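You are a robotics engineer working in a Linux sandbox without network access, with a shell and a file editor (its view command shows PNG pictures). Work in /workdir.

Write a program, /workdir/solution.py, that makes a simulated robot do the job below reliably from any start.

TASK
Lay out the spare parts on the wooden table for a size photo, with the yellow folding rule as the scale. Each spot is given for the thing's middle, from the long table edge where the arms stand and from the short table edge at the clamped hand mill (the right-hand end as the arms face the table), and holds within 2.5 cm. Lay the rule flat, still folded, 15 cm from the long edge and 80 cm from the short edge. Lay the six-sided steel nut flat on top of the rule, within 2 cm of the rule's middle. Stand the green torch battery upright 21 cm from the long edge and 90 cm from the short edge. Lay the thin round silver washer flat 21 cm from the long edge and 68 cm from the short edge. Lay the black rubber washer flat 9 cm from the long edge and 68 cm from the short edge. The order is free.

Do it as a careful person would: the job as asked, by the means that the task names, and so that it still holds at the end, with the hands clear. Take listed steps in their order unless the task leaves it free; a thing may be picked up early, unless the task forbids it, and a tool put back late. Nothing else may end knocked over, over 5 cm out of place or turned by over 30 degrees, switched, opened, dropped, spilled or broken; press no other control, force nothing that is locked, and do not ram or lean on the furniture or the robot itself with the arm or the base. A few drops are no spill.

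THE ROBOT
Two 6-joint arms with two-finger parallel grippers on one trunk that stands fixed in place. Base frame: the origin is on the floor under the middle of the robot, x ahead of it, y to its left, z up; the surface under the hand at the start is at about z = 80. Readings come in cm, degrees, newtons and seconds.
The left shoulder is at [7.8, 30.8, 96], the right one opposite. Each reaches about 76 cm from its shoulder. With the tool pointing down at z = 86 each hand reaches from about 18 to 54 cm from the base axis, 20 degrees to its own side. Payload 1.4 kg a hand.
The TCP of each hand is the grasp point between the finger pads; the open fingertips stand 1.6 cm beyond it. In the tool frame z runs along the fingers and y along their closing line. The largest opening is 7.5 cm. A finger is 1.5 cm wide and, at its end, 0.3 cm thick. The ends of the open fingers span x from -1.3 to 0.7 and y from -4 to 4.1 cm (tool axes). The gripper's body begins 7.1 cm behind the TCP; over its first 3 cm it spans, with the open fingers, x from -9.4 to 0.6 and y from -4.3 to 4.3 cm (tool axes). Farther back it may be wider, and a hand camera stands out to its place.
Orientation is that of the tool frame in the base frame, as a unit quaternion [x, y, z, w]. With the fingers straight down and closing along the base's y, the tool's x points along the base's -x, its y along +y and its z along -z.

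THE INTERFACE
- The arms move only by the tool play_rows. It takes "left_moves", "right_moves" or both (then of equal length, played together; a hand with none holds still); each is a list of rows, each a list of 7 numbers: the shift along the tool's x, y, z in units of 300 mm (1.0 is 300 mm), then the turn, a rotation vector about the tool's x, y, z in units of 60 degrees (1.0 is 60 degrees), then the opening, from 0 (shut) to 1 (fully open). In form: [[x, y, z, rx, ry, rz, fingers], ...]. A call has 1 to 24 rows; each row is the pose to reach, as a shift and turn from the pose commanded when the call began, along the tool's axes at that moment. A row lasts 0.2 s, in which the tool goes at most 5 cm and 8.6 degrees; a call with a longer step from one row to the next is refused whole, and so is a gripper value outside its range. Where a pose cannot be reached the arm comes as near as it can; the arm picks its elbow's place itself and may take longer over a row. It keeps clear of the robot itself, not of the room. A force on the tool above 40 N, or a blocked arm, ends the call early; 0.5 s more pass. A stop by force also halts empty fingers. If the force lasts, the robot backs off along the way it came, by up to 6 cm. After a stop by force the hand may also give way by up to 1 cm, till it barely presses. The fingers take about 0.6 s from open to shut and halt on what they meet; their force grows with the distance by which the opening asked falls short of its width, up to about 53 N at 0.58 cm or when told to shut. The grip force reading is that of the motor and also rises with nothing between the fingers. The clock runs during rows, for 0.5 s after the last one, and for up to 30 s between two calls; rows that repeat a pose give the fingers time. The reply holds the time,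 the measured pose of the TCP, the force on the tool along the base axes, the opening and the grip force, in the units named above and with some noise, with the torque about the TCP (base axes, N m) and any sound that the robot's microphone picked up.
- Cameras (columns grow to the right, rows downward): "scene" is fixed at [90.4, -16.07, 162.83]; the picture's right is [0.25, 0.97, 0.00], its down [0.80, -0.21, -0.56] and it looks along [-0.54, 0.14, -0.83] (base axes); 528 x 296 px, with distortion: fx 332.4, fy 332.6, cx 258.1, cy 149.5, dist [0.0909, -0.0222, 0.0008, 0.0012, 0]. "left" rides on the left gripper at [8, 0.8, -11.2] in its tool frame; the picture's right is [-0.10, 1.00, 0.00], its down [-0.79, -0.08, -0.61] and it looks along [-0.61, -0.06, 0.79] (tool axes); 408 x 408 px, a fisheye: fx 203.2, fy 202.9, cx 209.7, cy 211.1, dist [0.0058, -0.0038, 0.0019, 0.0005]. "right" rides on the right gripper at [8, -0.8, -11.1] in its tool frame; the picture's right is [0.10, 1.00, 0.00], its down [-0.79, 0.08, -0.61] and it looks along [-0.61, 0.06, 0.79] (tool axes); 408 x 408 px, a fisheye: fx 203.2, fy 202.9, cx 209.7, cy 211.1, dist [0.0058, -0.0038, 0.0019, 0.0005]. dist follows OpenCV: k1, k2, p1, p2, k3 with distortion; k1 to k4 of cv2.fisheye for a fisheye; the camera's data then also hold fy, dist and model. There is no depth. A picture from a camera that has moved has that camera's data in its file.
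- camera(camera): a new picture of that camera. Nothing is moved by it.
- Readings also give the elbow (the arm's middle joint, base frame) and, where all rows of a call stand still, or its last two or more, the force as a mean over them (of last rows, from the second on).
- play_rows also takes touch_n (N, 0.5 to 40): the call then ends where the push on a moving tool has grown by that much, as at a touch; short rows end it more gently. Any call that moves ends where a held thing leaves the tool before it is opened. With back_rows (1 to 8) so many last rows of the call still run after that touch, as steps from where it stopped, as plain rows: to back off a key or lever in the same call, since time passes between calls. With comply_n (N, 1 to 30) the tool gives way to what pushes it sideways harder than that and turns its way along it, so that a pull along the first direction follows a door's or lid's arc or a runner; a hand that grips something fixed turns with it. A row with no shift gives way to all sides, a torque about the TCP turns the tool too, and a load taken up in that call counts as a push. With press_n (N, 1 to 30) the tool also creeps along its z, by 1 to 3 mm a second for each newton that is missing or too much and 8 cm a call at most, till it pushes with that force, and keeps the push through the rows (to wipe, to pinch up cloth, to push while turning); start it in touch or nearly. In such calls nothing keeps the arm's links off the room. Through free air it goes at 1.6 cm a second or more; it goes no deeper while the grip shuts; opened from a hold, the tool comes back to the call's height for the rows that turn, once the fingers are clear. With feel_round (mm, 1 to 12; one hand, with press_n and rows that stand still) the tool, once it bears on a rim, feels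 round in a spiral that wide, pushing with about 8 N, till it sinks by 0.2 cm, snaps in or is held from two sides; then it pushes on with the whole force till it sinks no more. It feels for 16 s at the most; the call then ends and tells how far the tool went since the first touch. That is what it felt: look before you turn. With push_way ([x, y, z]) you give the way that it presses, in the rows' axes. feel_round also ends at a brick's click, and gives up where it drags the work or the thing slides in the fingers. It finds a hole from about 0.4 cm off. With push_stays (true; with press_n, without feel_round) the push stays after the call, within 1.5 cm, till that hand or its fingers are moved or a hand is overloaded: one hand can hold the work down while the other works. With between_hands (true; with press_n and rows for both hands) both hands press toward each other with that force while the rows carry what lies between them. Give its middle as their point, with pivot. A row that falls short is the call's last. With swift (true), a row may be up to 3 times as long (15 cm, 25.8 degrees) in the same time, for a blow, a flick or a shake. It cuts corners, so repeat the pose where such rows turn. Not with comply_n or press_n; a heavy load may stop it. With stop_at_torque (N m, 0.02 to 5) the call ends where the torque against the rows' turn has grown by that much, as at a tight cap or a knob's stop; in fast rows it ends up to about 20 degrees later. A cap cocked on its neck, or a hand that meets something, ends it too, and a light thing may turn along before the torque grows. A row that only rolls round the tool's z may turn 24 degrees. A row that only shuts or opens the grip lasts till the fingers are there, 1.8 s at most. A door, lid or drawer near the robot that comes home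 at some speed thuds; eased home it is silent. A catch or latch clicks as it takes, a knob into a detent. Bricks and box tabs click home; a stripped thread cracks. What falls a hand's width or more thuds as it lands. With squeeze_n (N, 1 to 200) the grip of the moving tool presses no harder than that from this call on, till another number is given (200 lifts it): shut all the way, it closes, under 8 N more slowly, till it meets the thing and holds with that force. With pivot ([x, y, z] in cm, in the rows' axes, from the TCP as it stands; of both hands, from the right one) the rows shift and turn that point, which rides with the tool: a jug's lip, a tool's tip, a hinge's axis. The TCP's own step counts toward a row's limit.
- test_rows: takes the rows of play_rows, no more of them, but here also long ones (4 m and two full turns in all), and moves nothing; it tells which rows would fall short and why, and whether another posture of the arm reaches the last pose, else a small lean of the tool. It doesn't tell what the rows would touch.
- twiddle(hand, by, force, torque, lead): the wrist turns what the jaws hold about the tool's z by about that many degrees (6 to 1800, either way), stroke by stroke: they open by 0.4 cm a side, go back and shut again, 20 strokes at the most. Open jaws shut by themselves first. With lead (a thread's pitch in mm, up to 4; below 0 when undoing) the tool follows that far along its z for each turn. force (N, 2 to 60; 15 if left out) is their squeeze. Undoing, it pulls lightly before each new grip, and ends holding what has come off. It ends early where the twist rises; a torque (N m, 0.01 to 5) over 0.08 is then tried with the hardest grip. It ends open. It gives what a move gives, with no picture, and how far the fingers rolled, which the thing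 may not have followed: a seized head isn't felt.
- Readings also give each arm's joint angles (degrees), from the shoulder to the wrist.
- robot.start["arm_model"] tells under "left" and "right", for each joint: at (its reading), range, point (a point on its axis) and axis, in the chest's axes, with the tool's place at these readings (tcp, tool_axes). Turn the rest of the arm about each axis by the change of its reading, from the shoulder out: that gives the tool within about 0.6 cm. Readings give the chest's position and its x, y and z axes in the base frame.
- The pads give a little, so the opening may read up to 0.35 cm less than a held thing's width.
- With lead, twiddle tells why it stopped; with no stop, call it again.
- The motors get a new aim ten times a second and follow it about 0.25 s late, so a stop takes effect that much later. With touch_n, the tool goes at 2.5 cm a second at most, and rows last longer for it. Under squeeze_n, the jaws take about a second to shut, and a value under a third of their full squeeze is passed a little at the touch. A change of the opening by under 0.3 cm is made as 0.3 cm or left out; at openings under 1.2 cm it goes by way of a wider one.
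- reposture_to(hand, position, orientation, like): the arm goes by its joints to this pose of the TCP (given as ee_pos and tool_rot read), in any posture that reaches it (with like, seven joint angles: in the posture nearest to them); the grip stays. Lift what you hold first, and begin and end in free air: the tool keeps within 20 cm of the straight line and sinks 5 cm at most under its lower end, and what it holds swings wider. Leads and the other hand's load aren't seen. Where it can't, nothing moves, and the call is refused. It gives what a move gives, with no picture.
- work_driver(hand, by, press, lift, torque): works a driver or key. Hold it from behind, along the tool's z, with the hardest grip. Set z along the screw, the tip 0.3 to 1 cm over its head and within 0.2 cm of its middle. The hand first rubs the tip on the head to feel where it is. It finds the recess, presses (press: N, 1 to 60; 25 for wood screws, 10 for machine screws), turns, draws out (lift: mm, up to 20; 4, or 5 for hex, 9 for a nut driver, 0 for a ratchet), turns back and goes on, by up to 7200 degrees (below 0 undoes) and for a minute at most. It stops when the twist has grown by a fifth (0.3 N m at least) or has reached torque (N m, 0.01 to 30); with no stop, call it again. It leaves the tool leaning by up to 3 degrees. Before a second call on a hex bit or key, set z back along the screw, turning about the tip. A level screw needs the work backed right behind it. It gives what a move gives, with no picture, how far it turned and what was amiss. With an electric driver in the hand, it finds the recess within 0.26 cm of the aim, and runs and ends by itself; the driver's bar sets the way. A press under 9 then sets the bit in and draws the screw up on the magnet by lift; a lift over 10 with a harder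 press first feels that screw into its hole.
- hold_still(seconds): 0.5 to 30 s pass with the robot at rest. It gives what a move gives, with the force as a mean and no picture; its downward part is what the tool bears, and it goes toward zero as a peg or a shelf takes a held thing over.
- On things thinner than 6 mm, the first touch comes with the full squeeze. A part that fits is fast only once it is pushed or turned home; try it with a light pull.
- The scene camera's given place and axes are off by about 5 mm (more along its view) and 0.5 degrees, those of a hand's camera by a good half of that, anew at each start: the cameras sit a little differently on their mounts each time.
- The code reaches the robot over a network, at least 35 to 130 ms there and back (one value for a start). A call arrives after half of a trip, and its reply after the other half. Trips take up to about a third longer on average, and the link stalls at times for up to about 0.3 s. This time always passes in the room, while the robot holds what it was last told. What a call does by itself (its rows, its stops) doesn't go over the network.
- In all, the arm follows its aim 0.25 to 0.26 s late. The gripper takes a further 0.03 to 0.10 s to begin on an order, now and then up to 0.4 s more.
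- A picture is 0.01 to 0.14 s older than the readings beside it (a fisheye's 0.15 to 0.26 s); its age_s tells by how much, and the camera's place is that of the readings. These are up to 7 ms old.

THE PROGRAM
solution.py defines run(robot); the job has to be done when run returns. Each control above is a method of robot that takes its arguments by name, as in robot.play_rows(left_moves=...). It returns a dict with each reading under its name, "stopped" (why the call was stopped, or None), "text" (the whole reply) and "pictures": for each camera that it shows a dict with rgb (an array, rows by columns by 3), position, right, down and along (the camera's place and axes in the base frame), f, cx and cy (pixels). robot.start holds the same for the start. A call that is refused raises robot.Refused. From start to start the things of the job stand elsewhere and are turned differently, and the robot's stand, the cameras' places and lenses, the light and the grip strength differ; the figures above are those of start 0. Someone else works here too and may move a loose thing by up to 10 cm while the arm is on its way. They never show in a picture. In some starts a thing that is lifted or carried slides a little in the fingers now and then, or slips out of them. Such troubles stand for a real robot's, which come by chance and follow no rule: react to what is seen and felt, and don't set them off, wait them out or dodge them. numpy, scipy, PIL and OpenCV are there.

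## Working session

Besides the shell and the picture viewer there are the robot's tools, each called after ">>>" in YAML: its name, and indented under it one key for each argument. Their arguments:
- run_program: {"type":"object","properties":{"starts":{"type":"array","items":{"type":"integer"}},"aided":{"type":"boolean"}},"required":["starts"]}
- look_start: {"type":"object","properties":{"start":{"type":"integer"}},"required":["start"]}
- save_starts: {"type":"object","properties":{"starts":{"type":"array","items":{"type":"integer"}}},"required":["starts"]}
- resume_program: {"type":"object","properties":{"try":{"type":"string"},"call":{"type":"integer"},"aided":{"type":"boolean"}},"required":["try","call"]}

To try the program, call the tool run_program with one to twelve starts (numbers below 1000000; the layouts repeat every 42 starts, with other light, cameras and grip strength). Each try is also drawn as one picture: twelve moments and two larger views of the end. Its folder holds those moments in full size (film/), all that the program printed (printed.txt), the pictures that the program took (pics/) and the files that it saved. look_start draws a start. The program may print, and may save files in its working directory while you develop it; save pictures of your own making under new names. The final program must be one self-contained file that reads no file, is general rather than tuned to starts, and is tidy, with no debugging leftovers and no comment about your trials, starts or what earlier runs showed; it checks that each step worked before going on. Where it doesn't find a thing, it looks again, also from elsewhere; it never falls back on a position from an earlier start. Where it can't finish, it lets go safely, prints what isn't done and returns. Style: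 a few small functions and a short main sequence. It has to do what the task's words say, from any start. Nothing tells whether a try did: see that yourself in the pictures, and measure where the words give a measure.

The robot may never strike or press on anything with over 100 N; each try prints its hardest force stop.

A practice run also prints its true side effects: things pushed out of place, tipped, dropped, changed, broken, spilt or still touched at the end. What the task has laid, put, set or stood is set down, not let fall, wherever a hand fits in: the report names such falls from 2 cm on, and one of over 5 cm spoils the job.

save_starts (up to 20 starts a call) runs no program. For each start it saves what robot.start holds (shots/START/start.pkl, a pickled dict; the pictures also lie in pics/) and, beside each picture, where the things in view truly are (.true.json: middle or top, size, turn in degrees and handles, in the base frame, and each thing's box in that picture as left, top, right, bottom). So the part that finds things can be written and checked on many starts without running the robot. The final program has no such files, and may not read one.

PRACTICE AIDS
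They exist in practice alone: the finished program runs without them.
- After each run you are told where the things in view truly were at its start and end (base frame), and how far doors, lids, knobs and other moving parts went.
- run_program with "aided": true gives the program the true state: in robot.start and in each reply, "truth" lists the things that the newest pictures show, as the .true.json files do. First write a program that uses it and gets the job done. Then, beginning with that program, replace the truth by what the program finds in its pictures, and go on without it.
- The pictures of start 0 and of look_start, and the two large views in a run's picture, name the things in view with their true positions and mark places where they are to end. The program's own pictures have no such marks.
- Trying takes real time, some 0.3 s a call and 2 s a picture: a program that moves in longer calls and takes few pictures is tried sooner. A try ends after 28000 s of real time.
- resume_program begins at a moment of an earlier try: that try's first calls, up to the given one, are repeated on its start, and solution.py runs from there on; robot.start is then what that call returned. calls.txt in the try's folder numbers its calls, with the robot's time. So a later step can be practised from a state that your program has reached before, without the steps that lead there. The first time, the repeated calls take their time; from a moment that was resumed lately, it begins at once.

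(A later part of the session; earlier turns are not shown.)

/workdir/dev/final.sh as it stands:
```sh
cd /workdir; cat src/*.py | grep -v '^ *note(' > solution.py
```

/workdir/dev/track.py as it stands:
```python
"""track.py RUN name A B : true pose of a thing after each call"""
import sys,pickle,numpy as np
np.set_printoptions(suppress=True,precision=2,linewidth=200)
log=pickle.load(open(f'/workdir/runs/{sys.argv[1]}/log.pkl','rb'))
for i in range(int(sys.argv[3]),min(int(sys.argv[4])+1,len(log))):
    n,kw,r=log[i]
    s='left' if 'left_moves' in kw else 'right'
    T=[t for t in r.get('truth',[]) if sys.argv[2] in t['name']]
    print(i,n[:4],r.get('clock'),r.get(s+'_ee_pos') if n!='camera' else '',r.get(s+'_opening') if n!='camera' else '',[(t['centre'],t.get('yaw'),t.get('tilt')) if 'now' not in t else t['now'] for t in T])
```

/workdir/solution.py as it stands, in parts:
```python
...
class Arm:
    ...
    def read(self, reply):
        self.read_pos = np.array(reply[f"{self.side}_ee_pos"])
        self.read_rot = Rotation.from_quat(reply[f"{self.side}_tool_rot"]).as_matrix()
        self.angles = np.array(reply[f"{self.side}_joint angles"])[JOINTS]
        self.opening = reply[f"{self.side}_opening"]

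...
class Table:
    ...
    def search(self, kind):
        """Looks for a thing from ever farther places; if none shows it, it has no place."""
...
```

```bash
cd /workdir/dev; grep -v "grain" ../runs/037_start131/notes.txt | cut -c1-180 | awk '/TRANSFER .* steel nut/{f=1} f' | head -32; python3 track.py 037_start131 "large nut" 160 175 | cut -c1-150; cat t_nut.py; python3 t_nut.py 034 035 036 037 2>&1 | cut -c1-200
```

```text
TRANSFER 155 steel nut right take [58.29 -9.71] 35 lean 28 2.9 put [45.56  2.09] 9 4.9 tilt 0.0
confirm 159 steel nut [(array([58.56, -9.48]), -15, 1.41, 0.0)] [ 3.34  4.11  5.88  2.05  0.81 -4.12  4.41  2.13]
confirm 162 steel nut [(array([58.63, -9.51]), -15, 0.83, 0.0)] [ 3.41  3.93  7.39  1.9   0.23 -3.83  4.79  2.65]
  lower 1.2 [0.01 0.13 1.21] 
  lower 0.45 [-0.19 -0.02  0.3 ] 
  lower -1.1800000000000002 [-0.3   0.   -0.18] 
  lower 1.2 [0.01 0.03 1.15] 
  lower 0.45 [-0.03  0.05  0.68] 
  lower 0 [-0.08  0.09  0.15] 
  gripped 0.0 [-0.07  0.13  0.44]
  let go [ 13.09 -11.6   -1.2 ]
confirm 176 folding rule [(array([46.33,  2.92]), -179, 3.0, 0.0)] 
confirm 176 steel nut [(array([ 57.89, -10.26]), -8, 1.33, 0.0)] [ 1.47  4.18  4.17  2.06  0.73 -1.62  4.67 -2.96]
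TRANSFER 177 steel nut right take [ 57.89 -10.26] 23 lean 24 3.0 put [46.33  2.92] 9 3.9 tilt 0.0
confirm 181 steel nut [(array([ 57.43, -10.79]), -25, 1.77, 0.0)] [ 3.54  4.03  6.54  2.21  1.17 -4.45  4.45  1.53]
confirm 184 steel nut [(array([ 57.4 , -10.86]), -25, 1.18, 0.0)] [ 3.28  3.82  7.13  1.67  0.58 -3.9   4.33  2.07]
  lower 1.2 [-0.13  0.02  1.25] 
  lower 0.45 [-0.02  0.1   0.76] 
  lower -1.1800000000000002 [-0.23  0.01 -0.21] 
  lower 1.2 [-0.05  0.02  0.83] 
  lower 0.45 [-0.15 -0.03  0.38] 
  lower 0 [-0.3  -0.07  0.02] 
  gripped 1.85 [-0.35 -0.03  0.19]
  lifted 1.5 3 1.85 
  carried 1.5 1.85 [-0.26  0.06 -0.51] 
  carried 3.2 1.85 [-0.52 -0.19 -0.77] 
  carried 3.2 1.85 [-0.04  0.21  0.42] 
confirm 199 folding rule [(array([45.94,  2.15]), -179, 3.0, 0.0)] 
  lower 1.4 [-0.17 -0.09  0.88] 
  lower 0.65 [-0.12 -0.07  0.55] 
  lower 0.2 [-0.16 -0.07  0.17] 
  let go [-0.21 -0.02  0.19]
160 play 217.8 [57.89, -9.5, 83.11] 4.4 [([57.8, -9.5, 80.4], 18.0, 0)]
161 hold 218.9 [57.89, -9.5, 83.11] 4.4 [([57.8, -9.5, 80.4], 18.0, 0)]
162 came None   [([57.8, -9.5, 80.4], 18.0, 0)]
163 play 220.1 [57.91, -9.46, 82.7] 4.4 [([57.8, -9.5, 80.4], 18.0, 0)]
164 play 221.5 [57.71, -9.61, 81.8] 4.4 [([57.8, -9.5, 80.4], 18.0, 0)]
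165 play 223.3 [57.6, -9.59, 81.33] 4.4 [([57.8, -9.5, 80.4], 18.0, 0)]
166 play 224.4 [57.92, -9.55, 82.85] 4.4 [([57.8, -9.5, 80.4], 18.0, 0)]
167 play 225.8 [57.87, -9.54, 82.38] 4.4 [([57.8, -9.5, 80.4], 18.0, 0)]
168 play 227.2 [57.83, -9.5, 81.84] 4.4 [([57.8, -9.5, 80.4], 18.0, 0)]
169 play 228.3 [57.8, -9.47, 81.84] 4.4 [([57.8, -9.5, 80.4], 18.0, 0)]
170 play 231.7 [57.83, -9.46, 81.93] 0.0 [([56.6, -10.8, 80.4], 5.0, 0)]
171 play 232.7 [57.83, -9.46, 81.93] 0.0 [([56.6, -10.8, 80.4], 5.0, 0)]
172 play 233.8 [57.83, -9.45, 81.93] 0.0 [([56.6, -10.8, 80.4], 5.0, 0)]
173 play 235.0 [57.85, -9.47, 81.94] 4.4 [([56.6, -10.8, 80.4], 5.0, 0)]
174 play 236.5 [57.78, -9.51, 85.93] 4.4 [([56.6, -10.8, 80.4], 5.0, 0)]
175 hold 237.6 [57.8, -9.49, 85.99] 4.4 [([56.6, -10.8, 80.4], 5.0, 0)]
import glob,re,sys,numpy as np
def vec(s): return np.array([float(v) for v in re.search(r'\[([^\]]*)\]',s).group(1).split()])
for d in sorted(glob.glob(f'/workdir/runs/{sys.argv[1]}*')):
    cur=None
    for l in open(d+'/notes.txt'):
        m=re.match(r'TRANSFER (\d+) (.*) (left|right) take (\[.*?\]) (-?\d+) lean (\d+)',l)
        if m: cur=m; low=[]; g=None; touch=np.nan
        if l.startswith('SQUARE'): cur=None
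        if not cur: continue
        if l.startswith('  lower'):
            low.append(vec(l)[2])
            if float(l.split()[1])<-1: touch=vec(l)[2]
        if l.startswith('  gripped'): g=(low,vec(l),l.split()[1]); low=[]
        if l.startswith('  let go') and 'nut' in cur.group(2):
            print(d.split('/')[-1],'lean',cur.group(6),'take',*g[0],'grip',g[1],g[2],'| tips %.2f'%(g[1][2]-touch),'| put',*low,'go',vec(l))
034_start102 lean 20 take 1.31 0.3 -0.38 1.37 0.1 grip [-0.3  -0.09  0.17] 1.62 | tips 0.55 | put 1.61 0.58 0.37 go [-0.08 -0.15  0.32]
034_start105 lean 0 take 1.03 0.64 -0.33 1.0 0.05 grip [-0.38  0.02  0.13] 1.66 | tips 0.46 | put 0.97 0.7 0.34 go [-0.06 -0.12  0.43]
034_start106 lean 16 take 1.19 0.44 -0.19 0.99 0.5 -0.09 grip [-0.17  0.03  0.16] 1.61 | tips 0.35 | put 1.13 0.7 0.16 go [-0.18  0.02  0.18]
034_start107 lean 0 take 1.16 0.35 -0.46 1.23 0.44 0.02 grip [-0.09 -0.04 -0.02] 1.84 | tips 0.44 | put 1.23 0.62 0.21 go [ 0.03 -0.11  0.1 ]
034_start108 lean 0 take 1.26 0.36 -0.36 1.3 0.32 -0.01 grip [ 0.11 -0.08  0.03] 1.86 | tips 0.39 | put 1.13 0.28 go [-0.17 -0.1   0.17]
034_start109 lean 8 take 1.31 0.32 -0.45 1.04 0.47 0.03 grip [-0.12 -0.06 -0.03] 1.62 | tips 0.42 | put 1.58 0.35 go [-0.25 -0.04  0.56]
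034_start110 lean 16 take 1.43 0.26 -0.35 0.97 0.19 0.18 0.09 grip [-0.02 -0.11  0.1 ] 1.62 | tips 0.45 | put 1.51 0.51 -0.0 go [-0.15 -0.18  0.03]
034_start95 lean 28 take 1.19 0.35 -0.36 1.13 0.02 grip [-0.31 -0.13 -0.02] 1.85 | tips 0.34 | put 0.85 0.31 go [-0.19 -0.26  0.32]
```

```bash
cd /workdir/dev; for p in 031 032 033 034 035 036 037; do python3 t_nut.py $p; done | grep -E "lean (16|2[0-9]|3[0-9]|4[0-9])" | sed -E 's/take .* grip/grip/; s/\| put.*//' | sort -k3,3n
```

```text
031_start88 lean 16 grip [-0.13 -0.08 -0.22] 1.84 | tips nan 
034_start106 lean 16 grip [-0.17  0.03  0.16] 1.61 | tips 0.35 
034_start110 lean 16 grip [-0.02 -0.11  0.1 ] 1.62 | tips 0.45 
035_start114 lean 16 grip [-0.09  0.04  0.21] 1.85 | tips 0.47 
035_start130 lean 16 grip [-0.24  0.06 -0.09] 1.84 | tips 0.24 
031_start85 lean 20 grip [-0.15 -0.09  0.08] 1.84 | tips nan 
031_start87 lean 20 grip [ 0.05 -0.1   0.05] 1.62 | tips nan 
032_start87 lean 20 grip [-0.12  0.07 -0.03] 1.62 | tips nan 
033_start102 lean 20 grip [-0.04  0.1  -0.15] 1.62 | tips nan 
033_start87 lean 20 grip [-0.17 -0.13 -0.06] 1.62 | tips nan 
034_start102 lean 20 grip [-0.3  -0.09  0.17] 1.62 | tips 0.55 
035_start111 lean 20 grip [-0.38 -0.08 -0.09] 1.63 | tips 0.28 
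035_start129 lean 20 grip [-0.33  0.05 -0.28] 1.61 | tips 0.19 
037_start111 lean 20 grip [-0.06  0.02 -0.01] 1.85 | tips 0.35 
037_start87 lean 20 grip [-0.19  0.13 -0.24] 1.62 | tips 0.25 
031_start86 lean 24 grip [-0.17 -0.21 -0.01] 1.85 | tips nan 
031_start89 lean 24 grip [-0.02 -0.15  0.06] 1.85 | tips nan 
031_start93 lean 24 grip [-0.14 -0.2  -0.16] 1.64 | tips nan 
032_start89 lean 24 grip [-0.13  0.01  0.01] 1.62 | tips nan 
033_start89 lean 24 grip [-0.06  0.07  0.01] 1.88 | tips nan 
035_start128 lean 24 grip [-0.09 -0.03  0.05] 1.85 | tips 0.47 
036_start135 lean 24 grip [-0.15 -0.2  -0.17] 1.62 | tips 0.23 
037_start128 lean 24 grip [-0.03 -0.07  0.04] 1.61 | tips 0.47 
037_start131 lean 24 grip [-0.35 -0.03  0.19] 1.85 | tips 0.40 
031_start95 lean 28 grip [-0.04  0.02 -0.01] 1.85 | tips nan 
031_start95 lean 28 grip [-0.1  -0.01  0.01] 1.85 | tips nan 
031_start95 lean 28 grip [-0.15 -0.1  -0.15] 1.87 | tips nan 
032_start103 lean 28 grip [-0.26  0.   -0.01] 1.84 | tips nan 
032_start44 lean 28 grip [-0.22 -0.06  0.24] 1.86 | tips nan 
032_start53 lean 28 grip [-0.21  0.06 -0.11] 1.83 | tips nan 
032_start98 lean 28 grip [-0.01 -0.04  0.14] 1.85 | tips nan 
033_start99 lean 28 grip [-0.16  0.16 -0.29] 1.84 | tips nan 
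034_start95 lean 28 grip [-0.31 -0.13 -0.02] 1.85 | tips 0.34 
035_start126 lean 28 grip [-0.25  0.08  0.09] 1.62 | tips 0.37 
035_start131 lean 28 grip [-0.02  0.03  0.24] 1.84 | tips 0.44 
036_start137 lean 28 grip [-0.3  -0.09 -0.23] 1.86 | tips 0.09 
037_start131 lean 28 grip [-0.07  0.13  0.44] 0.0 | tips 0.62 
037_start89 lean 28 grip [ 0.03 -0.01  0.24] 1.85 | tips 0.43 
031_start84 lean 32 grip [-0.15 -0.18 -0.  ] 1.85 | tips nan 
032_start96 lean 32 grip [-0.26 -0.14 -0.14] 1.86 | tips nan 
035_start126 lean 32 grip [ 0.03 -0.03  0.5 ] 0.0 | tips 0.73 
036_start138 lean 32 grip [-0.08 -0.04  0.26] 1.83 | tips 0.51 
037_start138 lean 32 grip [ 0.01 -0.12  0.35] 1.83 | tips 0.58 
```

```bash
cd /workdir; cp -r src dev/src_037; sh dev/final.sh; python3 - <<'E'
import ast,collections,re
src=open('/workdir/solution.py').read(); t=ast.parse(src)
used=collections.Counter()
for n in ast.walk(t):
    if isinstance(n,ast.Name) and isinstance(n.ctx,ast.Load): used[n.id]+=1
    if isinstance(n,ast.Attribute) and isinstance(n.ctx,ast.Load): used[n.attr]+=1
for n in ast.walk(t):
    if isinstance(n,(ast.FunctionDef,ast.ClassDef)) and not used[n.name]: print('unused def',n.name)
    if isinstance(n,ast.alias) and not used[(n.asname or n.name)]: print('unused import',n.name)
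    if isinstance(n,ast.Attribute) and isinstance(n.ctx,ast.Store) and not used[n.attr]: print('unused attr',n.attr)
    if isinstance(n,ast.FunctionDef):
        st={m.id for m in ast.walk(n) if isinstance(m,ast.Name) and isinstance(m.ctx,ast.Store)}|{a.arg for a in n.args.args}
        ld={m.id for m in ast.walk(n) if isinstance(m,ast.Name) and isinstance(m.ctx,ast.Load)}
        for v in st-ld-{'_','self'}: print('unused local',n.name,v)
for n in t.body:
    if isinstance(n,ast.Assign):
        for m in n.targets:
            if isinstance(m,ast.Name) and not used[m.id]: print('unused const',m.id)
print(sorted(((n.end_lineno-n.lineno+1,n.name) for n in ast.walk(t) if isinstance(n,ast.FunctionDef)),reverse=True)[:8])
print(max(map(len,src.split('\n'))), len(src.split('\n')))
print([l for l in src.split('\n') if re.search(r'truth|note\(|pickle|open\(|debug|trial run|start \d',l)])
E
grep -n -B3 "^# -----" solution.py | cut -c1-90
```

```text
unused def run
unused def __init__
unused def __init__
unused def __init__
unused def __init__
unused def __init__
unused def __post_init__
[(42, 'solve'), (39, 'plan_route'), (26, 'best_hold'), (24, 'transfer'), (24, 'residuals'), (24, 'edges_of'), (23, 'rule_through'), (22, 'ring_at')]
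110 1318
[]
21-HAND_ROW = 275                          # below this row a hand camera sees its own gri
22-
23-
24:# ---------------------------------------------------------------- geometry
--
112-    return (origins + rays * ((z - origins[..., 2]) / rays[..., 2])[..., None])[..., :
113-
114-
115:# ---------------------------------------------------------------- calibration
--
307-            view.R, view.c = turn, place
308-
309-
310:# ---------------------------------------------------------------- arms
--
470-    """A step that didn't work out."""
471-
472-
473:# ---------------------------------------------------------------- seeing the things
--
769-        height = self.view.c[2] - TOP
770-        return height / (np.sum((xy - self.view.c[:2]) ** 2) + height ** 2)
771-
772:# ---------------------------------------------------------------- the table and what 
--
934-        place, goal = self.places[kind], self.goal(kind)
935-        return place.z == goal.z and np.linalg.norm(place.xy - goal.xy) < 1.4
936-
937:# ---------------------------------------------------------------- planning a move
--
1137-    return [(take.to(stop).tilted(put.tilt * i / len(needs)), max(needs[max(i - 1, 0)
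1138-            for i, stop in enumerate(stops)]
1139-
1140:# ---------------------------------------------------------------- moving a thing
```

```bash
cd /workdir; for f in 50_table 60_plan 70_act; do sed -i '1i\\' src/$f.py; done; sh dev/final.sh; python3 -m py_compile solution.py && echo ok; grep -n -B2 "^# -----" solution.py | grep -c '^[0-9]*-$'; sed -n '/^def measure_all/,$p' solution.py; md5sum solution.py
```

```text
ok
14
def measure_all(table):
    """Measures all the things once more, with the hand well above them."""
    unseen = [kind for kind in KINDS if kind in table.places]
    while unseen:
        kind = unseen.pop(0)
        sight = table.look_at(table.places[kind].xy, 5)
        table.locate(kind, sight)
        unseen = [other for other in unseen if sight.sharpness(table.places[other].xy) < .03
                  or not table.confirm(other, sight)]


def inspect(table):
    """Measures all the things, and again if the scene camera shows that one moved meanwhile."""
    after = table.overview()
    for _ in range(3):
        measure_all(table)
        before, after = after, table.overview()
        if abs(after - before).max() < 15:
            return


def lay_out(table):
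    """Moves things till an inspection finds them all in place."""
    if table.corner is None:
        table.survey()
    for kind in KINDS:
        if kind not in table.places:
            table.search(kind)
    for _ in range(25):
        square_up(table)
        move = None if table.nut_is_up() else next_move(table)
        if move is None:
            inspect(table)
            square_up(table)
            move = next_move(table)
        if move is None:
            break
        transfer(table, *move)
    if len(table.places) < len(KINDS):
        raise Trouble("a thing is nowhere in sight")


def attempt(robot, step, *arguments):
    """Runs a step up to three times, till it goes through."""
    for _ in range(3):
        try:
            return step(*arguments)
        except (Trouble, robot.Refused) as trouble:
            print("Trouble:", trouble)


def run(robot):
    table = Table(robot)
    attempt(robot, lay_out, table)
    for arm in table.arms.values():
        attempt(robot, arm.park)
    faults = [f"the {kind.name} isn't in place" for kind in KINDS if not table.done(kind)]
    if RULE in table.places and table.places[RULE].spread:
        faults.append("the rule isn't fully folded")
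    print("Not done: " + "; ".join(faults) if faults else "All five things are in place.")
2bcb8048639f00ce0b1ebbf468b4a819  solution.py
```

>>> run_program:
  starts: [32,33,34,35,36,37,38,39,40,41]
  aided: false

```text
start 32: the program ran to its end; ended at 277 s after 195 calls; force stops 0; side effects: none; picture: runs/038_start32/film.png
truly, at the start (base frame, cm): folding rule middle [50.0, 18.0, 80.1], turned 150.0 degrees; work table middle [77.5, 2.0, 40.0], turned 90.0 degrees; large nut middle [58.4, -23.8, 80.4], turned -74.0 degrees; torch battery middle [38.2, 28.1, 83.0], turned 21.0 degrees; steel washer middle [59.4, -30.0, 80.1], turned 83.0 degrees; tap washer middle [38.3, -17.4, 80.2], turned 80.0 degrees; last rule leg middle [50.0, 18.0, 81.5], turned to 0.0 degrees (shut 0.0, open 180.0); fourth rule leg middle [50.0, 18.0, 81.2], turned to 0.0 degrees (shut 0.0, open 180.0); third rule leg middle [50.0, 18.0, 80.8], turned to -0.0 degrees (shut 0.0, open 180.0); second rule leg middle [50.0, 18.0, 80.5], turned to -0.0 degrees (shut 0.0, open 180.0); striped table cloth middle [55.9, 69.8, 80.1], its own corners [[71.3, 61.7, 80.1], [71.1, 62.5, 80.3], [41.3, 62.2, 80.2], [41.2, 62.4, 80.1]], 54% lying open
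truly, at the end (base frame, cm): folding rule middle [50.3, 1.6, 80.1], turned 180.0 degrees; work table middle [77.5, 2.0, 40.0], turned 90.0 degrees; large nut middle [50.2, 1.7, 82.1], turned -54.0 degrees; torch battery middle [55.1, 12.0, 83.0], turned 12.0 degrees; steel washer middle [56.0, -10.2, 80.1], turned 93.0 degrees; tap washer middle [44.0, -10.4, 80.2], turned 87.0 degrees; water jug middle [50.7, -65.9, 88.5], turned -70.0 degrees; last rule leg middle [50.3, 1.6, 81.5], turned to 0.0 degrees (shut 0.0, open 180.0); fourth rule leg middle [50.3, 1.6, 81.2], turned to -0.0 degrees (shut 0.0, open 180.0); third rule leg middle [50.3, 1.6, 80.8], turned to 0.0 degrees (shut 0.0, open 180.0); second rule leg middle [50.3, 1.6, 80.5], turned to -0.0 degrees (shut 0.0, open 180.0); yellow dishcloth middle [68.3, 38.9, 81.9], its own corners [[64.0, 28.9, 80.1], [71.6, 38.8, 80.1], [67.3, 48.8, 80.1], [73.2, 37.0, 83.5]], 37% lying open
truly, parts that move: last rule leg turns from 0 (shut) to 180 (open) degrees: 0 at the start, 0 to 0 on the way, 0 at the end; fourth rule leg turns from 0 (shut) to 180 (open) degrees: 0 at the start, 0 to 0 on the way, -0 at the end; third rule leg turns from 0 (shut) to 180 (open) degrees: -0 at the start, -0 to -0 on the way, 0 at the end; second rule leg turns from 0 (shut) to 180 (open) degrees: -0 at the start, -0 to -0 on the way, -0 at the end
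All five things are in place.

start 33: the program ran to its end; ended at 250 s after 188 calls; force stops 0; side effects: none; picture: runs/038_start33/film.png
truly, at the start (base frame, cm): folding rule middle [45.0, 8.0, 80.1], turned 150.0 degrees; work table middle [72.5, -8.0, 40.0], turned 90.0 degrees; large nut middle [59.8, -33.2, 80.4], turned -11.0 degrees; torch battery middle [32.9, 16.8, 83.0], turned 151.0 degrees; steel washer middle [40.4, -38.1, 80.1], turned -133.0 degrees; tap washer middle [32.9, -33.0, 80.2], turned 85.0 degrees; last rule leg middle [45.0, 8.0, 81.5], turned to 0.0 degrees (shut 0.0, open 180.0); fourth rule leg middle [45.0, 8.0, 81.2], turned to 0.0 degrees (shut 0.0, open 180.0); third rule leg middle [45.0, 8.0, 80.8], turned to -0.0 degrees (shut 0.0, open 180.0); second rule leg middle [45.0, 8.0, 80.5], turned to -0.0 degrees (shut 0.0, open 180.0); yellow dishcloth middle [63.3, 28.9, 81.9], its own corners [[59.0, 18.9, 80.1], [66.6, 28.8, 80.1], [62.3, 38.8, 80.1], [68.2, 27.0, 83.5]], 37% lying open; striped table cloth middle [50.9, 59.8, 80.1], its own corners [[66.4, 51.7, 80.1], [66.1, 52.5, 80.3], [36.3, 52.2, 80.2], [36.2, 52.4, 80.1]], 54% lying open
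truly, at the end (base frame, cm): folding rule middle [45.2, -8.7, 80.1], turned 173.0 degrees; work table middle [72.5, -8.0, 40.0], turned 90.0 degrees; large nut middle [45.4, -8.8, 82.1], turned -32.0 degrees; torch battery middle [50.5, 1.6, 83.0], turned 146.0 degrees; steel washer middle [50.7, -20.7, 80.1], turned -103.0 degrees; tap washer middle [39.3, -20.6, 80.2], turned 107.0 degrees; last rule leg middle [45.2, -8.7, 81.5], turned to 0.0 degrees (shut 0.0, open 180.0); fourth rule leg middle [45.2, -8.7, 81.2], turned to 0.0 degrees (shut 0.0, open 180.0); third rule leg middle [45.2, -8.7, 80.8], turned to 0.0 degrees (shut 0.0, open 180.0); second rule leg middle [45.2, -8.7, 80.5], turned to 0.0 degrees (shut 0.0, open 180.0); striped table cloth middle [50.9, 59.8, 80.1], its own corners [[66.4, 51.7, 80.1], [66.1, 52.5, 80.3], [36.3, 52.2, 80.2], [36.2, 52.4, 80.1]], 54% lying open; yellow dishcloth middle [63.3, 28.9, 81.9], its own corners [[59.0, 18.9, 80.1], [66.6, 28.8, 80.1], [62.3, 38.8, 80.1], [68.2, 27.0, 83.5]], 37% lying open; half lime middle [67.0, -38.0, 80.9], turned 90.0 degrees; half lime middle [67.0, -43.0, 80.9], turned 90.0 degrees
truly, parts that move: last rule leg turns from 0 (shut) to 180 (open) degrees: 0 at the start, 0 to 0 on the way, 0 at the end; fourth rule leg turns from 0 (shut) to 180 (open) degrees: 0 at the start, 0 to 0 on the way, 0 at the end; third rule leg turns from 0 (shut) to 180 (open) degrees: -0 at the start, -0 to -0 on the way, 0 at the end; second rule leg turns from 0 (shut) to 180 (open) degrees: -0 at the start, -0 to -0 on the way, 0 at the end
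All five things are in place.

start 34: the program ran to its end; ended at 260 s after 188 calls; force stops 0; side effects: none; picture: runs/038_start34/film.png
truly, at the start (base frame, cm): folding rule middle [45.0, 18.0, 80.1], turned 150.0 degrees; work table middle [72.5, 2.0, 40.0], turned 90.0 degrees; large nut middle [55.8, -27.0, 80.4], turned 53.0 degrees; torch battery middle [48.3, 33.1, 83.0], turned -48.0 degrees; steel washer middle [39.5, -24.4, 80.1], turned -48.0 degrees; tap washer middle [43.2, -16.7, 80.2], turned -149.0 degrees; last rule leg middle [45.0, 18.0, 81.5], turned to 0.0 degrees (shut 0.0, open 180.0); fourth rule leg middle [45.0, 18.0, 81.2], turned to 0.0 degrees (shut 0.0, open 180.0); third rule leg middle [45.0, 18.0, 80.8], turned to -0.0 degrees (shut 0.0, open 180.0); second rule leg middle [45.0, 18.0, 80.5], turned to -0.0 degrees (shut 0.0, open 180.0); striped table cloth middle [50.9, 69.8, 80.1], its own corners [[66.3, 61.7, 80.1], [66.1, 62.5, 80.3], [36.3, 62.2, 80.2], [36.2, 62.4, 80.1]], 54% lying open; yellow dishcloth middle [63.3, 38.9, 81.9], its own corners [[59.0, 28.9, 80.1], [66.6, 38.8, 80.1], [62.3, 48.8, 80.1], [68.2, 37.0, 83.5]], 37% lying open
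truly, at the end (base frame, cm): folding rule middle [45.4, 2.4, 80.1], turned -173.0 degrees; work table middle [72.5, 2.0, 40.0], turned 90.0 degrees; large nut middle [45.3, 2.4, 82.1], turned 69.0 degrees; torch battery middle [50.6, 12.4, 83.0], turned -73.0 degrees; steel washer middle [51.4, -10.1, 80.1], turned -109.0 degrees; tap washer middle [39.0, -9.9, 80.2], turned -140.0 degrees; water jug middle [45.7, -65.9, 88.5], turned -70.0 degrees; yellow dishcloth middle [63.3, 38.9, 81.9], its own corners [[59.0, 28.9, 80.1], [66.6, 38.8, 80.1], [62.3, 48.8, 80.1], [68.2, 37.0, 83.5]], 37% lying open; last rule leg middle [45.4, 2.4, 81.5], turned to 0.0 degrees (shut 0.0, open 180.0); fourth rule leg middle [45.4, 2.4, 81.2], turned to 0.0 degrees (shut 0.0, open 180.0); third rule leg middle [45.4, 2.4, 80.8], turned to 0.0 degrees (shut 0.0, open 180.0); second rule leg middle [45.4, 2.4, 80.5], turned to 0.0 degrees (shut 0.0, open 180.0); spoon middle [65.0, -45.0, 80.3], turned -170.0 degrees; half lime middle [67.0, -33.0, 80.9], turned 90.0 degrees; half lime middle [67.0, -28.0, 80.9], turned 90.0 degrees
truly, parts that move: last rule leg turns from 0 (shut) to 180 (open) degrees: 0 at the start, 0 to 0 on the way, 0 at the end; fourth rule leg turns from 0 (shut) to 180 (open) degrees: 0 at the start, 0 to 0 on the way, 0 at the end; third rule leg turns from 0 (shut) to 180 (open) degrees: -0 at the start, -0 to -0 on the way, 0 at the end; second rule leg turns from 0 (shut) to 180 (open) degrees: -0 at the start, -0 to -0 on the way, 0 at the end
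All five things are in place.

start 35: the program ran to its end; ended at 260 s after 185 calls; force stops 0; side effects: none; picture: runs/038_start35/film.png
truly, at the start (base frame, cm): folding rule middle [45.0, 13.0, 80.1], turned 150.0 degrees; work table middle [72.5, -3.0, 40.0], turned 90.0 degrees; large nut middle [64.8, -22.1, 80.4], turned 156.0 degrees; torch battery middle [53.4, 34.9, 83.0], turned -100.0 degrees; steel washer middle [38.5, -14.8, 80.1], turned 19.0 degrees; tap washer middle [48.3, -25.5, 80.2], turned 61.0 degrees; striped table cloth middle [50.9, 64.8, 80.1], its own corners [[66.3, 56.7, 80.1], [66.1, 57.5, 80.3], [36.3, 57.2, 80.2], [36.2, 57.4, 80.1]], 54% lying open; last rule leg middle [45.0, 13.0, 81.5], turned to 0.0 degrees (shut 0.0, open 180.0); fourth rule leg middle [45.0, 13.0, 81.2], turned to 0.0 degrees (shut 0.0, open 180.0); third rule leg middle [45.0, 13.0, 80.8], turned to -0.0 degrees (shut 0.0, open 180.0); second rule leg middle [45.0, 13.0, 80.5], turned to -0.0 degrees (shut 0.0, open 180.0); yellow dishcloth middle [63.3, 33.9, 81.9], its own corners [[59.0, 23.9, 80.1], [66.6, 33.8, 80.1], [62.3, 43.8, 80.1], [68.2, 32.0, 83.5]], 37% lying open; flat bread roll middle [68.9, -9.3, 82.3]
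truly, at the end (base frame, cm): folding rule middle [45.4, -2.9, 80.1], turned 180.0 degrees; work table middle [72.5, -3.0, 40.0], turned 90.0 degrees; large nut middle [45.6, -3.0, 82.1], turned 153.0 degrees; torch battery middle [50.6, 7.4, 83.0], turned -133.0 degrees; steel washer middle [51.2, -14.9, 80.1], turned -6.0 degrees; tap washer middle [39.3, -14.9, 80.2], turned 80.0 degrees; yellow dishcloth middle [63.3, 33.9, 81.9], its own corners [[59.0, 23.9, 80.1], [66.6, 33.8, 80.1], [62.3, 43.8, 80.1], [68.2, 32.0, 83.5]], 37% lying open; last rule leg middle [45.4, -2.9, 81.5], turned to 0.0 degrees (shut 0.0, open 180.0); fourth rule leg middle [45.4, -2.9, 81.2], turned to 0.0 degrees (shut 0.0, open 180.0); third rule leg middle [45.4, -2.9, 80.8], turned to 0.0 degrees (shut 0.0, open 180.0); second rule leg middle [45.4, -2.9, 80.5], turned to 0.0 degrees (shut 0.0, open 180.0); water jug middle [45.7, -70.9, 88.5], turned -70.0 degrees; striped table cloth middle [50.9, 64.8, 80.1], its own corners [[66.3, 56.7, 80.1], [66.1, 57.5, 80.3], [36.3, 57.2, 80.2], [36.2, 57.4, 80.1]], 54% lying open; half lime middle [67.0, -33.0, 80.9], turned 90.0 degrees; half lime middle [67.0, -38.0, 80.9], turned 90.0 degrees; spoon middle [65.0, -50.0, 80.3], turned -170.0 degrees
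truly, parts that move: last rule leg turns from 0 (shut) to 180 (open) degrees: 0 at the start, 0 to 0 on the way, 0 at the end; fourth rule leg turns from 0 (shut) to 180 (open) degrees: 0 at the start, 0 to 0 on the way, 0 at the end; third rule leg turns from 0 (shut) to 180 (open) degrees: -0 at the start, -0 to -0 on the way, 0 at the end; second rule leg turns from 0 (shut) to 180 (open) degrees: -0 at the start, -0 to -0 on the way, 0 at the end
All five things are in place.

start 36: the program ran to its end; ended at 275 s after 200 calls; force stops 0; side effects: none; picture: runs/038_start36/film.png
truly, at the start (base frame, cm): folding rule middle [45.0, 13.0, 80.1], turned 150.0 degrees; work table middle [72.5, -3.0, 40.0], turned 90.0 degrees; large nut middle [55.1, -33.0, 80.4], turned -153.0 degrees; torch battery middle [47.9, 37.0, 83.0], turned 0.0 degrees; steel washer middle [59.9, -24.2, 80.1], turned -40.0 degrees; tap washer middle [39.1, -7.8, 80.2], turned -145.0 degrees; last rule leg middle [45.0, 13.0, 81.5], turned to 0.0 degrees (shut 0.0, open 180.0); striped table cloth middle [50.9, 64.8, 80.1], its own corners [[66.3, 56.7, 80.1], [66.1, 57.5, 80.3], [36.3, 57.2, 80.2], [36.2, 57.4, 80.1]], 54% lying open; fourth rule leg middle [45.0, 13.0, 81.2], turned to 0.0 degrees (shut 0.0, open 180.0); third rule leg middle [45.0, 13.0, 80.8], turned to -0.0 degrees (shut 0.0, open 180.0); second rule leg middle [45.0, 13.0, 80.5], turned to -0.0 degrees (shut 0.0, open 180.0); yellow dishcloth middle [63.3, 33.9, 81.9], its own corners [[59.0, 23.9, 80.1], [66.6, 33.8, 80.1], [62.3, 43.8, 80.1], [68.2, 32.0, 83.5]], 37% lying open; flat bread roll middle [68.9, -9.3, 82.3]
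truly, at the end (base frame, cm): folding rule middle [45.2, -3.4, 80.1], turned 180.0 degrees; work table middle [72.5, -3.0, 40.0], turned 90.0 degrees; large nut middle [44.9, -3.6, 82.1], turned -148.0 degrees; torch battery middle [50.7, 6.5, 83.0], turned -38.0 degrees; steel washer middle [51.2, -15.5, 80.1], turned -20.0 degrees; tap washer middle [39.2, -15.4, 80.2], turned -156.0 degrees; last rule leg middle [45.2, -3.4, 81.5], turned to 0.1 degrees (shut 0.0, open 180.0); fourth rule leg middle [45.2, -3.4, 81.2], turned to 0.0 degrees (shut 0.0, open 180.0); third rule leg middle [45.2, -3.4, 80.8], turned to 0.1 degrees (shut 0.0, open 180.0); second rule leg middle [45.2, -3.4, 80.5], turned to 0.1 degrees (shut 0.0, open 180.0); yellow dishcloth middle [63.3, 33.9, 81.9], its own corners [[59.0, 23.9, 80.1], [66.6, 33.8, 80.1], [62.3, 43.8, 80.1], [68.2, 32.0, 83.5]], 37% lying open; water jug middle [45.7, -70.9, 88.5], turned -70.0 degrees; half lime middle [67.0, -33.0, 80.9], turned 90.0 degrees; striped table cloth middle [50.9, 64.8, 80.1], its own corners [[66.3, 56.7, 80.1], [66.1, 57.5, 80.3], [36.3, 57.2, 80.2], [36.2, 57.4, 80.1]], 54% lying open; half lime middle [67.0, -38.0, 80.9], turned 90.0 degrees; spoon middle [65.0, -50.0, 80.3], turned -170.0 degrees
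truly, parts that move: last rule leg turns from 0 (shut) to 180 (open) degrees: 0 at the start, 0 to 0.1 on the way, 0.1 at the end; fourth rule leg turns from 0 (shut) to 180 (open) degrees: 0 at the start, 0 to 0 on the way, 0 at the end; third rule leg turns from 0 (shut) to 180 (open) degrees: -0 at the start, -0 to 0.1 on the way, 0.1 at the end; second rule leg turns from 0 (shut) to 180 (open) degrees: -0 at the start, -0 to 0.1 on the way, 0.1 at the end
All five things are in place.

start 37: the program ran to its end; ended at 280 s after 200 calls; force stops 0; side effects: none; picture: runs/038_start37/film.png
truly, at the start (base frame, cm): folding rule middle [50.0, 13.0, 80.1], turned 150.0 degrees; work table middle [77.5, -3.0, 40.0], turned 90.0 degrees; large nut middle [57.8, -15.1, 80.4], turned -166.0 degrees; torch battery middle [41.4, 25.9, 83.0], turned -126.0 degrees; steel washer middle [46.2, -28.1, 80.1], turned -72.0 degrees; tap washer middle [45.2, -25.0, 80.2], turned -102.0 degrees; striped table cloth middle [55.9, 64.8, 80.1], its own corners [[71.4, 56.7, 80.1], [71.1, 57.5, 80.3], [41.3, 57.2, 80.2], [41.2, 57.4, 80.1]], 54% lying open; last rule leg middle [50.0, 13.0, 81.5], turned to 0.0 degrees (shut 0.0, open 180.0); fourth rule leg middle [50.0, 13.0, 81.2], turned to 0.0 degrees (shut 0.0, open 180.0); third rule leg middle [50.0, 13.0, 80.8], turned to -0.0 degrees (shut 0.0, open 180.0); second rule leg middle [50.0, 13.0, 80.5], turned to -0.0 degrees (shut 0.0, open 180.0)
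truly, at the end (base frame, cm): folding rule middle [50.1, -2.9, 80.1], turned 173.0 degrees; work table middle [77.5, -3.0, 40.0], turned 90.0 degrees; large nut middle [49.8, -3.0, 82.1], turned -179.0 degrees; torch battery middle [55.3, 7.7, 83.0], turned -144.0 degrees; steel washer middle [56.2, -14.8, 80.1], turned -57.0 degrees; tap washer middle [44.4, -14.9, 80.2], turned -178.0 degrees; last rule leg middle [50.1, -2.9, 81.5], turned to 0.0 degrees (shut 0.0, open 180.0); fourth rule leg middle [50.1, -2.9, 81.2], turned to 0.0 degrees (shut 0.0, open 180.0); third rule leg middle [50.1, -2.9, 80.8], turned to 0.0 degrees (shut 0.0, open 180.0); second rule leg middle [50.1, -2.9, 80.5], turned to 0.0 degrees (shut 0.0, open 180.0); water jug middle [50.7, -71.0, 88.5], turned -70.0 degrees; yellow dishcloth middle [68.3, 33.9, 81.9], its own corners [[64.0, 23.9, 80.1], [71.6, 33.8, 80.1], [67.3, 43.8, 80.1], [73.2, 32.0, 83.5]], 37% lying open
truly, parts that move: last rule leg turns from 0 (shut) to 180 (open) degrees: 0 at the start, 0 to 0 on the way, 0 at the end; fourth rule leg turns from 0 (shut) to 180 (open) degrees: 0 at the start, 0 to 0 on the way, 0 at the end; third rule leg turns from 0 (shut) to 180 (open) degrees: -0 at the start, -0 to -0 on the way, 0 at the end; second rule leg turns from 0 (shut) to 180 (open) degrees: -0 at the start, -0 to -0 on the way, 0 at the end
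All five things are in place.

start 38: the program ran to its end; ended at 286 s after 201 calls; force stops 0; side effects: none; picture: runs/038_start38/film.png
truly, at the start (base frame, cm): folding rule middle [50.0, 18.0, 80.1], turned 150.0 degrees; work table middle [77.5, 2.0, 40.0], turned 90.0 degrees; large nut middle [46.9, -8.3, 80.4], turned -172.0 degrees; torch battery middle [58.3, 37.2, 83.0], turned -160.0 degrees; steel washer middle [41.4, -10.4, 80.1], turned -116.0 degrees; tap washer middle [44.5, -21.9, 80.2], turned 26.0 degrees; last rule leg middle [50.0, 18.0, 81.5], turned to 0.0 degrees (shut 0.0, open 180.0); fourth rule leg middle [50.0, 18.0, 81.2], turned to 0.0 degrees (shut 0.0, open 180.0); third rule leg middle [50.0, 18.0, 80.8], turned to -0.0 degrees (shut 0.0, open 180.0); second rule leg middle [50.0, 18.0, 80.5], turned to -0.0 degrees (shut 0.0, open 180.0); striped table cloth middle [55.9, 69.8, 80.1], its own corners [[71.3, 61.7, 80.1], [71.1, 62.5, 80.3], [41.3, 62.2, 80.2], [41.2, 62.4, 80.1]], 54% lying open
truly, at the end (base frame, cm): folding rule middle [50.4, 2.2, 80.1], turned -180.0 degrees; work table middle [77.5, 2.0, 40.0], turned 90.0 degrees; large nut middle [50.4, 2.3, 82.1], turned 174.0 degrees; torch battery middle [55.4, 12.3, 83.0], turned 172.0 degrees; steel washer middle [56.0, -9.6, 80.1], turned -122.0 degrees; tap washer middle [44.1, -10.1, 80.2], turned 42.0 degrees; water jug middle [50.7, -65.9, 88.5], turned -70.0 degrees; last rule leg middle [50.4, 2.2, 81.5], turned to 0.0 degrees (shut 0.0, open 180.0); fourth rule leg middle [50.4, 2.2, 81.2], turned to 0.1 degrees (shut 0.0, open 180.0); third rule leg middle [50.4, 2.2, 80.8], turned to 0.0 degrees (shut 0.0, open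 180.0); second rule leg middle [50.4, 2.2, 80.5], turned to 0.0 degrees (shut 0.0, open 180.0); yellow dishcloth middle [68.3, 38.9, 81.9], its own corners [[64.0, 28.9, 80.1], [71.6, 38.8, 80.1], [67.3, 48.8, 80.1], [73.2, 37.0, 83.5]], 37% lying open
truly, parts that move: last rule leg turns from 0 (shut) to 180 (open) degrees: 0 at the start, 0 to 0 on the way, 0 at the end; fourth rule leg turns from 0 (shut) to 180 (open) degrees: 0 at the start, 0 to 0.1 on the way, 0.1 at the end; third rule leg turns from 0 (shut) to 180 (open) degrees: -0 at the start, -0 to -0 on the way, 0 at the end; second rule leg turns from 0 (shut) to 180 (open) degrees: -0 at the start, -0 to -0 on the way, 0 at the end
All five things are in place.

start 39: the program ran to its end; ended at 275 s after 201 calls; force stops 0; side effects: none; picture: runs/038_start39/film.png
truly, at the start (base frame, cm): folding rule middle [45.0, 13.0, 80.1], turned 150.0 degrees; work table middle [72.5, -3.0, 40.0], turned 90.0 degrees; large nut middle [56.2, -29.6, 80.4], turned -36.0 degrees; torch battery middle [38.2, 24.4, 83.0], turned -112.0 degrees; steel washer middle [49.8, -24.9, 80.1], turned 67.0 degrees; tap washer middle [46.3, -22.1, 80.2], turned 178.0 degrees; striped table cloth middle [50.9, 64.8, 80.1], its own corners [[66.4, 56.7, 80.1], [66.1, 57.5, 80.3], [36.3, 57.2, 80.2], [36.2, 57.4, 80.1]], 54% lying open; last rule leg middle [45.0, 13.0, 81.5], turned to 0.0 degrees (shut 0.0, open 180.0); fourth rule leg middle [45.0, 13.0, 81.2], turned to 0.0 degrees (shut 0.0, open 180.0); third rule leg middle [45.0, 13.0, 80.8], turned to -0.0 degrees (shut 0.0, open 180.0); second rule leg middle [45.0, 13.0, 80.5], turned to -0.0 degrees (shut 0.0, open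 180.0); yellow dishcloth middle [63.3, 33.9, 81.9], its own corners [[59.0, 23.9, 80.1], [66.6, 33.8, 80.1], [62.3, 43.8, 80.1], [68.2, 32.0, 83.5]], 37% lying open
truly, at the end (base frame, cm): folding rule middle [45.4, -2.9, 80.1], turned -180.0 degrees; work table middle [72.5, -3.0, 40.0], turned 90.0 degrees; large nut middle [45.2, -2.9, 82.1], turned -32.0 degrees; torch battery middle [50.7, 7.3, 83.0], turned -138.0 degrees; steel washer middle [51.0, -14.9, 80.1], turned 9.0 degrees; tap washer middle [39.3, -14.8, 80.2], turned 173.0 degrees; yellow dishcloth middle [63.3, 33.9, 81.9], its own corners [[59.0, 23.9, 80.1], [66.6, 33.8, 80.1], [62.3, 43.8, 80.1], [68.2, 32.0, 83.5]], 37% lying open; last rule leg middle [45.4, -2.9, 81.5], turned to 0.0 degrees (shut 0.0, open 180.0); fourth rule leg middle [45.4, -2.9, 81.2], turned to 0.0 degrees (shut 0.0, open 180.0); third rule leg middle [45.4, -2.9, 80.8], turned to 0.0 degrees (shut 0.0, open 180.0); second rule leg middle [45.4, -2.9, 80.5], turned to 0.0 degrees (shut 0.0, open 180.0); water jug middle [45.7, -71.0, 88.5], turned -70.0 degrees; striped table cloth middle [50.9, 64.8, 80.1], its own corners [[66.4, 56.7, 80.1], [66.1, 57.5, 80.3], [36.3, 57.2, 80.2], [36.2, 57.4, 80.1]], 54% lying open; half lime middle [67.0, -33.0, 80.9], turned 90.0 degrees; half lime middle [67.0, -38.0, 80.9], turned 90.0 degrees; spoon middle [65.0, -50.0, 80.3], turned -170.0 degrees
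truly, parts that move: last rule leg turns from 0 (shut) to 180 (open) degrees: 0 at the start, 0 to 0 on the way, 0 at the end; fourth rule leg turns from 0 (shut) to 180 (open) degrees: 0 at the start, 0 to 0 on the way, 0 at the end; third rule leg turns from 0 (shut) to 180 (open) degrees: -0 at the start, -0 to -0 on the way, 0 at the end; second rule leg turns from 0 (shut) to 180 (open) degrees: -0 at the start, -0 to -0 on the way, 0 at the end
All five things are in place.

start 40: the program ran to its end; ended at 283 s after 202 calls; force stops 0; side effects: none; picture: runs/038_start40/film.png
truly, at the start (base frame, cm): folding rule middle [45.0, 13.0, 80.1], turned 150.0 degrees; work table middle [72.5, -3.0, 40.0], turned 90.0 degrees; large nut middle [54.9, -24.6, 80.4], turned 163.0 degrees; torch battery middle [50.2, 32.4, 83.0], turned 94.0 degrees; steel washer middle [51.8, -30.9, 80.1], turned -143.0 degrees; tap washer middle [44.2, -24.5, 80.2], turned -105.0 degrees; striped table cloth middle [50.9, 64.8, 80.1], its own corners [[66.3, 56.7, 80.1], [66.1, 57.5, 80.3], [36.3, 57.2, 80.2], [36.2, 57.4, 80.1]], 54% lying open; last rule leg middle [45.0, 13.0, 81.5], turned to 0.0 degrees (shut 0.0, open 180.0); fourth rule leg middle [45.0, 13.0, 81.2], turned to 0.0 degrees (shut 0.0, open 180.0); third rule leg middle [45.0, 13.0, 80.8], turned to -0.0 degrees (shut 0.0, open 180.0); second rule leg middle [45.0, 13.0, 80.5], turned to -0.0 degrees (shut 0.0, open 180.0); yellow dishcloth middle [63.3, 33.9, 81.9], its own corners [[59.0, 23.9, 80.1], [66.6, 33.8, 80.1], [62.3, 43.8, 80.1], [68.2, 32.0, 83.5]], 37% lying open; flat bread roll middle [68.9, -9.3, 82.3]
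truly, at the end (base frame, cm): folding rule middle [45.3, -2.7, 80.1], turned 180.0 degrees; work table middle [72.5, -3.0, 40.0], turned 90.0 degrees; large nut middle [45.2, -2.9, 82.1], turned 152.0 degrees; torch battery middle [50.6, 7.7, 83.0], turned 64.0 degrees; steel washer middle [51.3, -14.7, 80.1], turned -124.0 degrees; tap washer middle [39.1, -14.9, 80.2], turned -86.0 degrees; yellow dishcloth middle [63.3, 33.9, 81.9], its own corners [[59.0, 23.9, 80.1], [66.6, 33.8, 80.1], [62.3, 43.8, 80.1], [68.2, 32.0, 83.5]], 37% lying open; last rule leg middle [45.3, -2.7, 81.5], turned to 0.0 degrees (shut 0.0, open 180.0); fourth rule leg middle [45.3, -2.7, 81.2], turned to 0.0 degrees (shut 0.0, open 180.0); third rule leg middle [45.3, -2.7, 80.8], turned to 0.0 degrees (shut 0.0, open 180.0); second rule leg middle [45.3, -2.7, 80.5], turned to 0.0 degrees (shut 0.0, open 180.0); water jug middle [45.7, -70.9, 88.5], turned -70.0 degrees; half lime middle [67.0, -33.0, 80.9], turned 90.0 degrees; striped table cloth middle [50.9, 64.8, 80.1], its own corners [[66.3, 56.7, 80.1], [66.1, 57.5, 80.3], [36.3, 57.2, 80.2], [36.2, 57.4, 80.1]], 54% lying open; half lime middle [67.0, -38.0, 80.9], turned 90.0 degrees; spoon middle [65.0, -50.0, 80.3], turned -170.0 degrees
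truly, parts that move: last rule leg turns from 0 (shut) to 180 (open) degrees: 0 at the start, 0 to 0 on the way, 0 at the end; fourth rule leg turns from 0 (shut) to 180 (open) degrees: 0 at the start, 0 to 0 on the way, 0 at the end; third rule leg turns from 0 (shut) to 180 (open) degrees: -0 at the start, -0 to -0 on the way, 0 at the end; second rule leg turns from 0 (shut) to 180 (open) degrees: -0 at the start, -0 to -0 on the way, 0 at the end
All five things are in place.

start 41: the program ran to its end; ended at 358 s after 274 calls; force stops 0; side effects: none; picture: runs/038_start41/film.png
truly, at the start (base frame, cm): folding rule middle [45.0, 13.0, 80.1], turned 150.0 degrees; work table middle [72.5, -3.0, 40.0], turned 90.0 degrees; large nut middle [42.5, -18.7, 80.4], turned 106.0 degrees; torch battery middle [57.0, 16.2, 83.0], turned -13.0 degrees; steel washer middle [35.2, -14.0, 80.1], turned -138.0 degrees; tap washer middle [47.1, -14.5, 80.2], turned 170.0 degrees; striped table cloth middle [50.9, 64.8, 80.1], its own corners [[66.3, 56.7, 80.1], [66.1, 57.5, 80.3], [36.3, 57.2, 80.2], [36.2, 57.4, 80.1]], 54% lying open; last rule leg middle [45.0, 13.0, 81.5], turned to 0.0 degrees (shut 0.0, open 180.0); fourth rule leg middle [45.0, 13.0, 81.2], turned to 0.0 degrees (shut 0.0, open 180.0); third rule leg middle [45.0, 13.0, 80.8], turned to -0.0 degrees (shut 0.0, open 180.0); second rule leg middle [45.0, 13.0, 80.5], turned to -0.0 degrees (shut 0.0, open 180.0); yellow dishcloth middle [63.3, 33.9, 81.9], its own corners [[59.0, 23.9, 80.1], [66.6, 33.8, 80.1], [62.3, 43.8, 80.1], [68.2, 32.0, 83.5]], 37% lying open; flat bread roll middle [68.9, -9.3, 82.3]
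truly, at the end (base frame, cm): folding rule middle [45.1, -2.9, 80.1], turned 180.0 degrees; work table middle [72.5, -3.0, 40.0], turned 90.0 degrees; large nut middle [45.0, -3.0, 82.1], turned 78.0 degrees; torch battery middle [50.2, 7.3, 83.0], turned -25.0 degrees; steel washer middle [50.9, -15.0, 80.1], turned 172.0 degrees; tap washer middle [39.2, -15.0, 80.2], turned 169.0 degrees; last rule leg middle [45.1, -2.9, 81.5], turned to 0.0 degrees (shut 0.0, open 180.0); yellow dishcloth middle [63.3, 33.9, 81.9], its own corners [[59.0, 23.9, 80.1], [66.6, 33.8, 80.1], [62.3, 43.8, 80.1], [68.2, 32.0, 83.5]], 37% lying open; fourth rule leg middle [45.1, -2.9, 81.2], turned to 0.0 degrees (shut 0.0, open 180.0); third rule leg middle [45.1, -2.9, 80.8], turned to 0.0 degrees (shut 0.0, open 180.0); second rule leg middle [45.1, -2.9, 80.5], turned to 0.0 degrees (shut 0.0, open 180.0); water jug middle [45.7, -70.9, 88.5], turned -70.0 degrees; half lime middle [67.0, -33.0, 80.9], turned 90.0 degrees; striped table cloth middle [50.9, 64.8, 80.1], its own corners [[66.3, 56.7, 80.1], [66.1, 57.5, 80.3], [36.3, 57.2, 80.2], [36.2, 57.4, 80.1]], 54% lying open; half lime middle [67.0, -38.0, 80.9], turned 90.0 degrees; spoon middle [65.0, -50.0, 80.3], turned -170.0 degrees
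truly, parts that move: last rule leg turns from 0 (shut) to 180 (open) degrees: 0 at the start, 0 to 0 on the way, 0 at the end; fourth rule leg turns from 0 (shut) to 180 (open) degrees: 0 at the start, 0 to 0 on the way, 0 at the end; third rule leg turns from 0 (shut) to 180 (open) degrees: -0 at the start, -0 to 0.1 on the way, 0 at the end; second rule leg turns from 0 (shut) to 180 (open) degrees: -0 at the start, -0 to -0 on the way, 0 at the end
All five things are in place.
```

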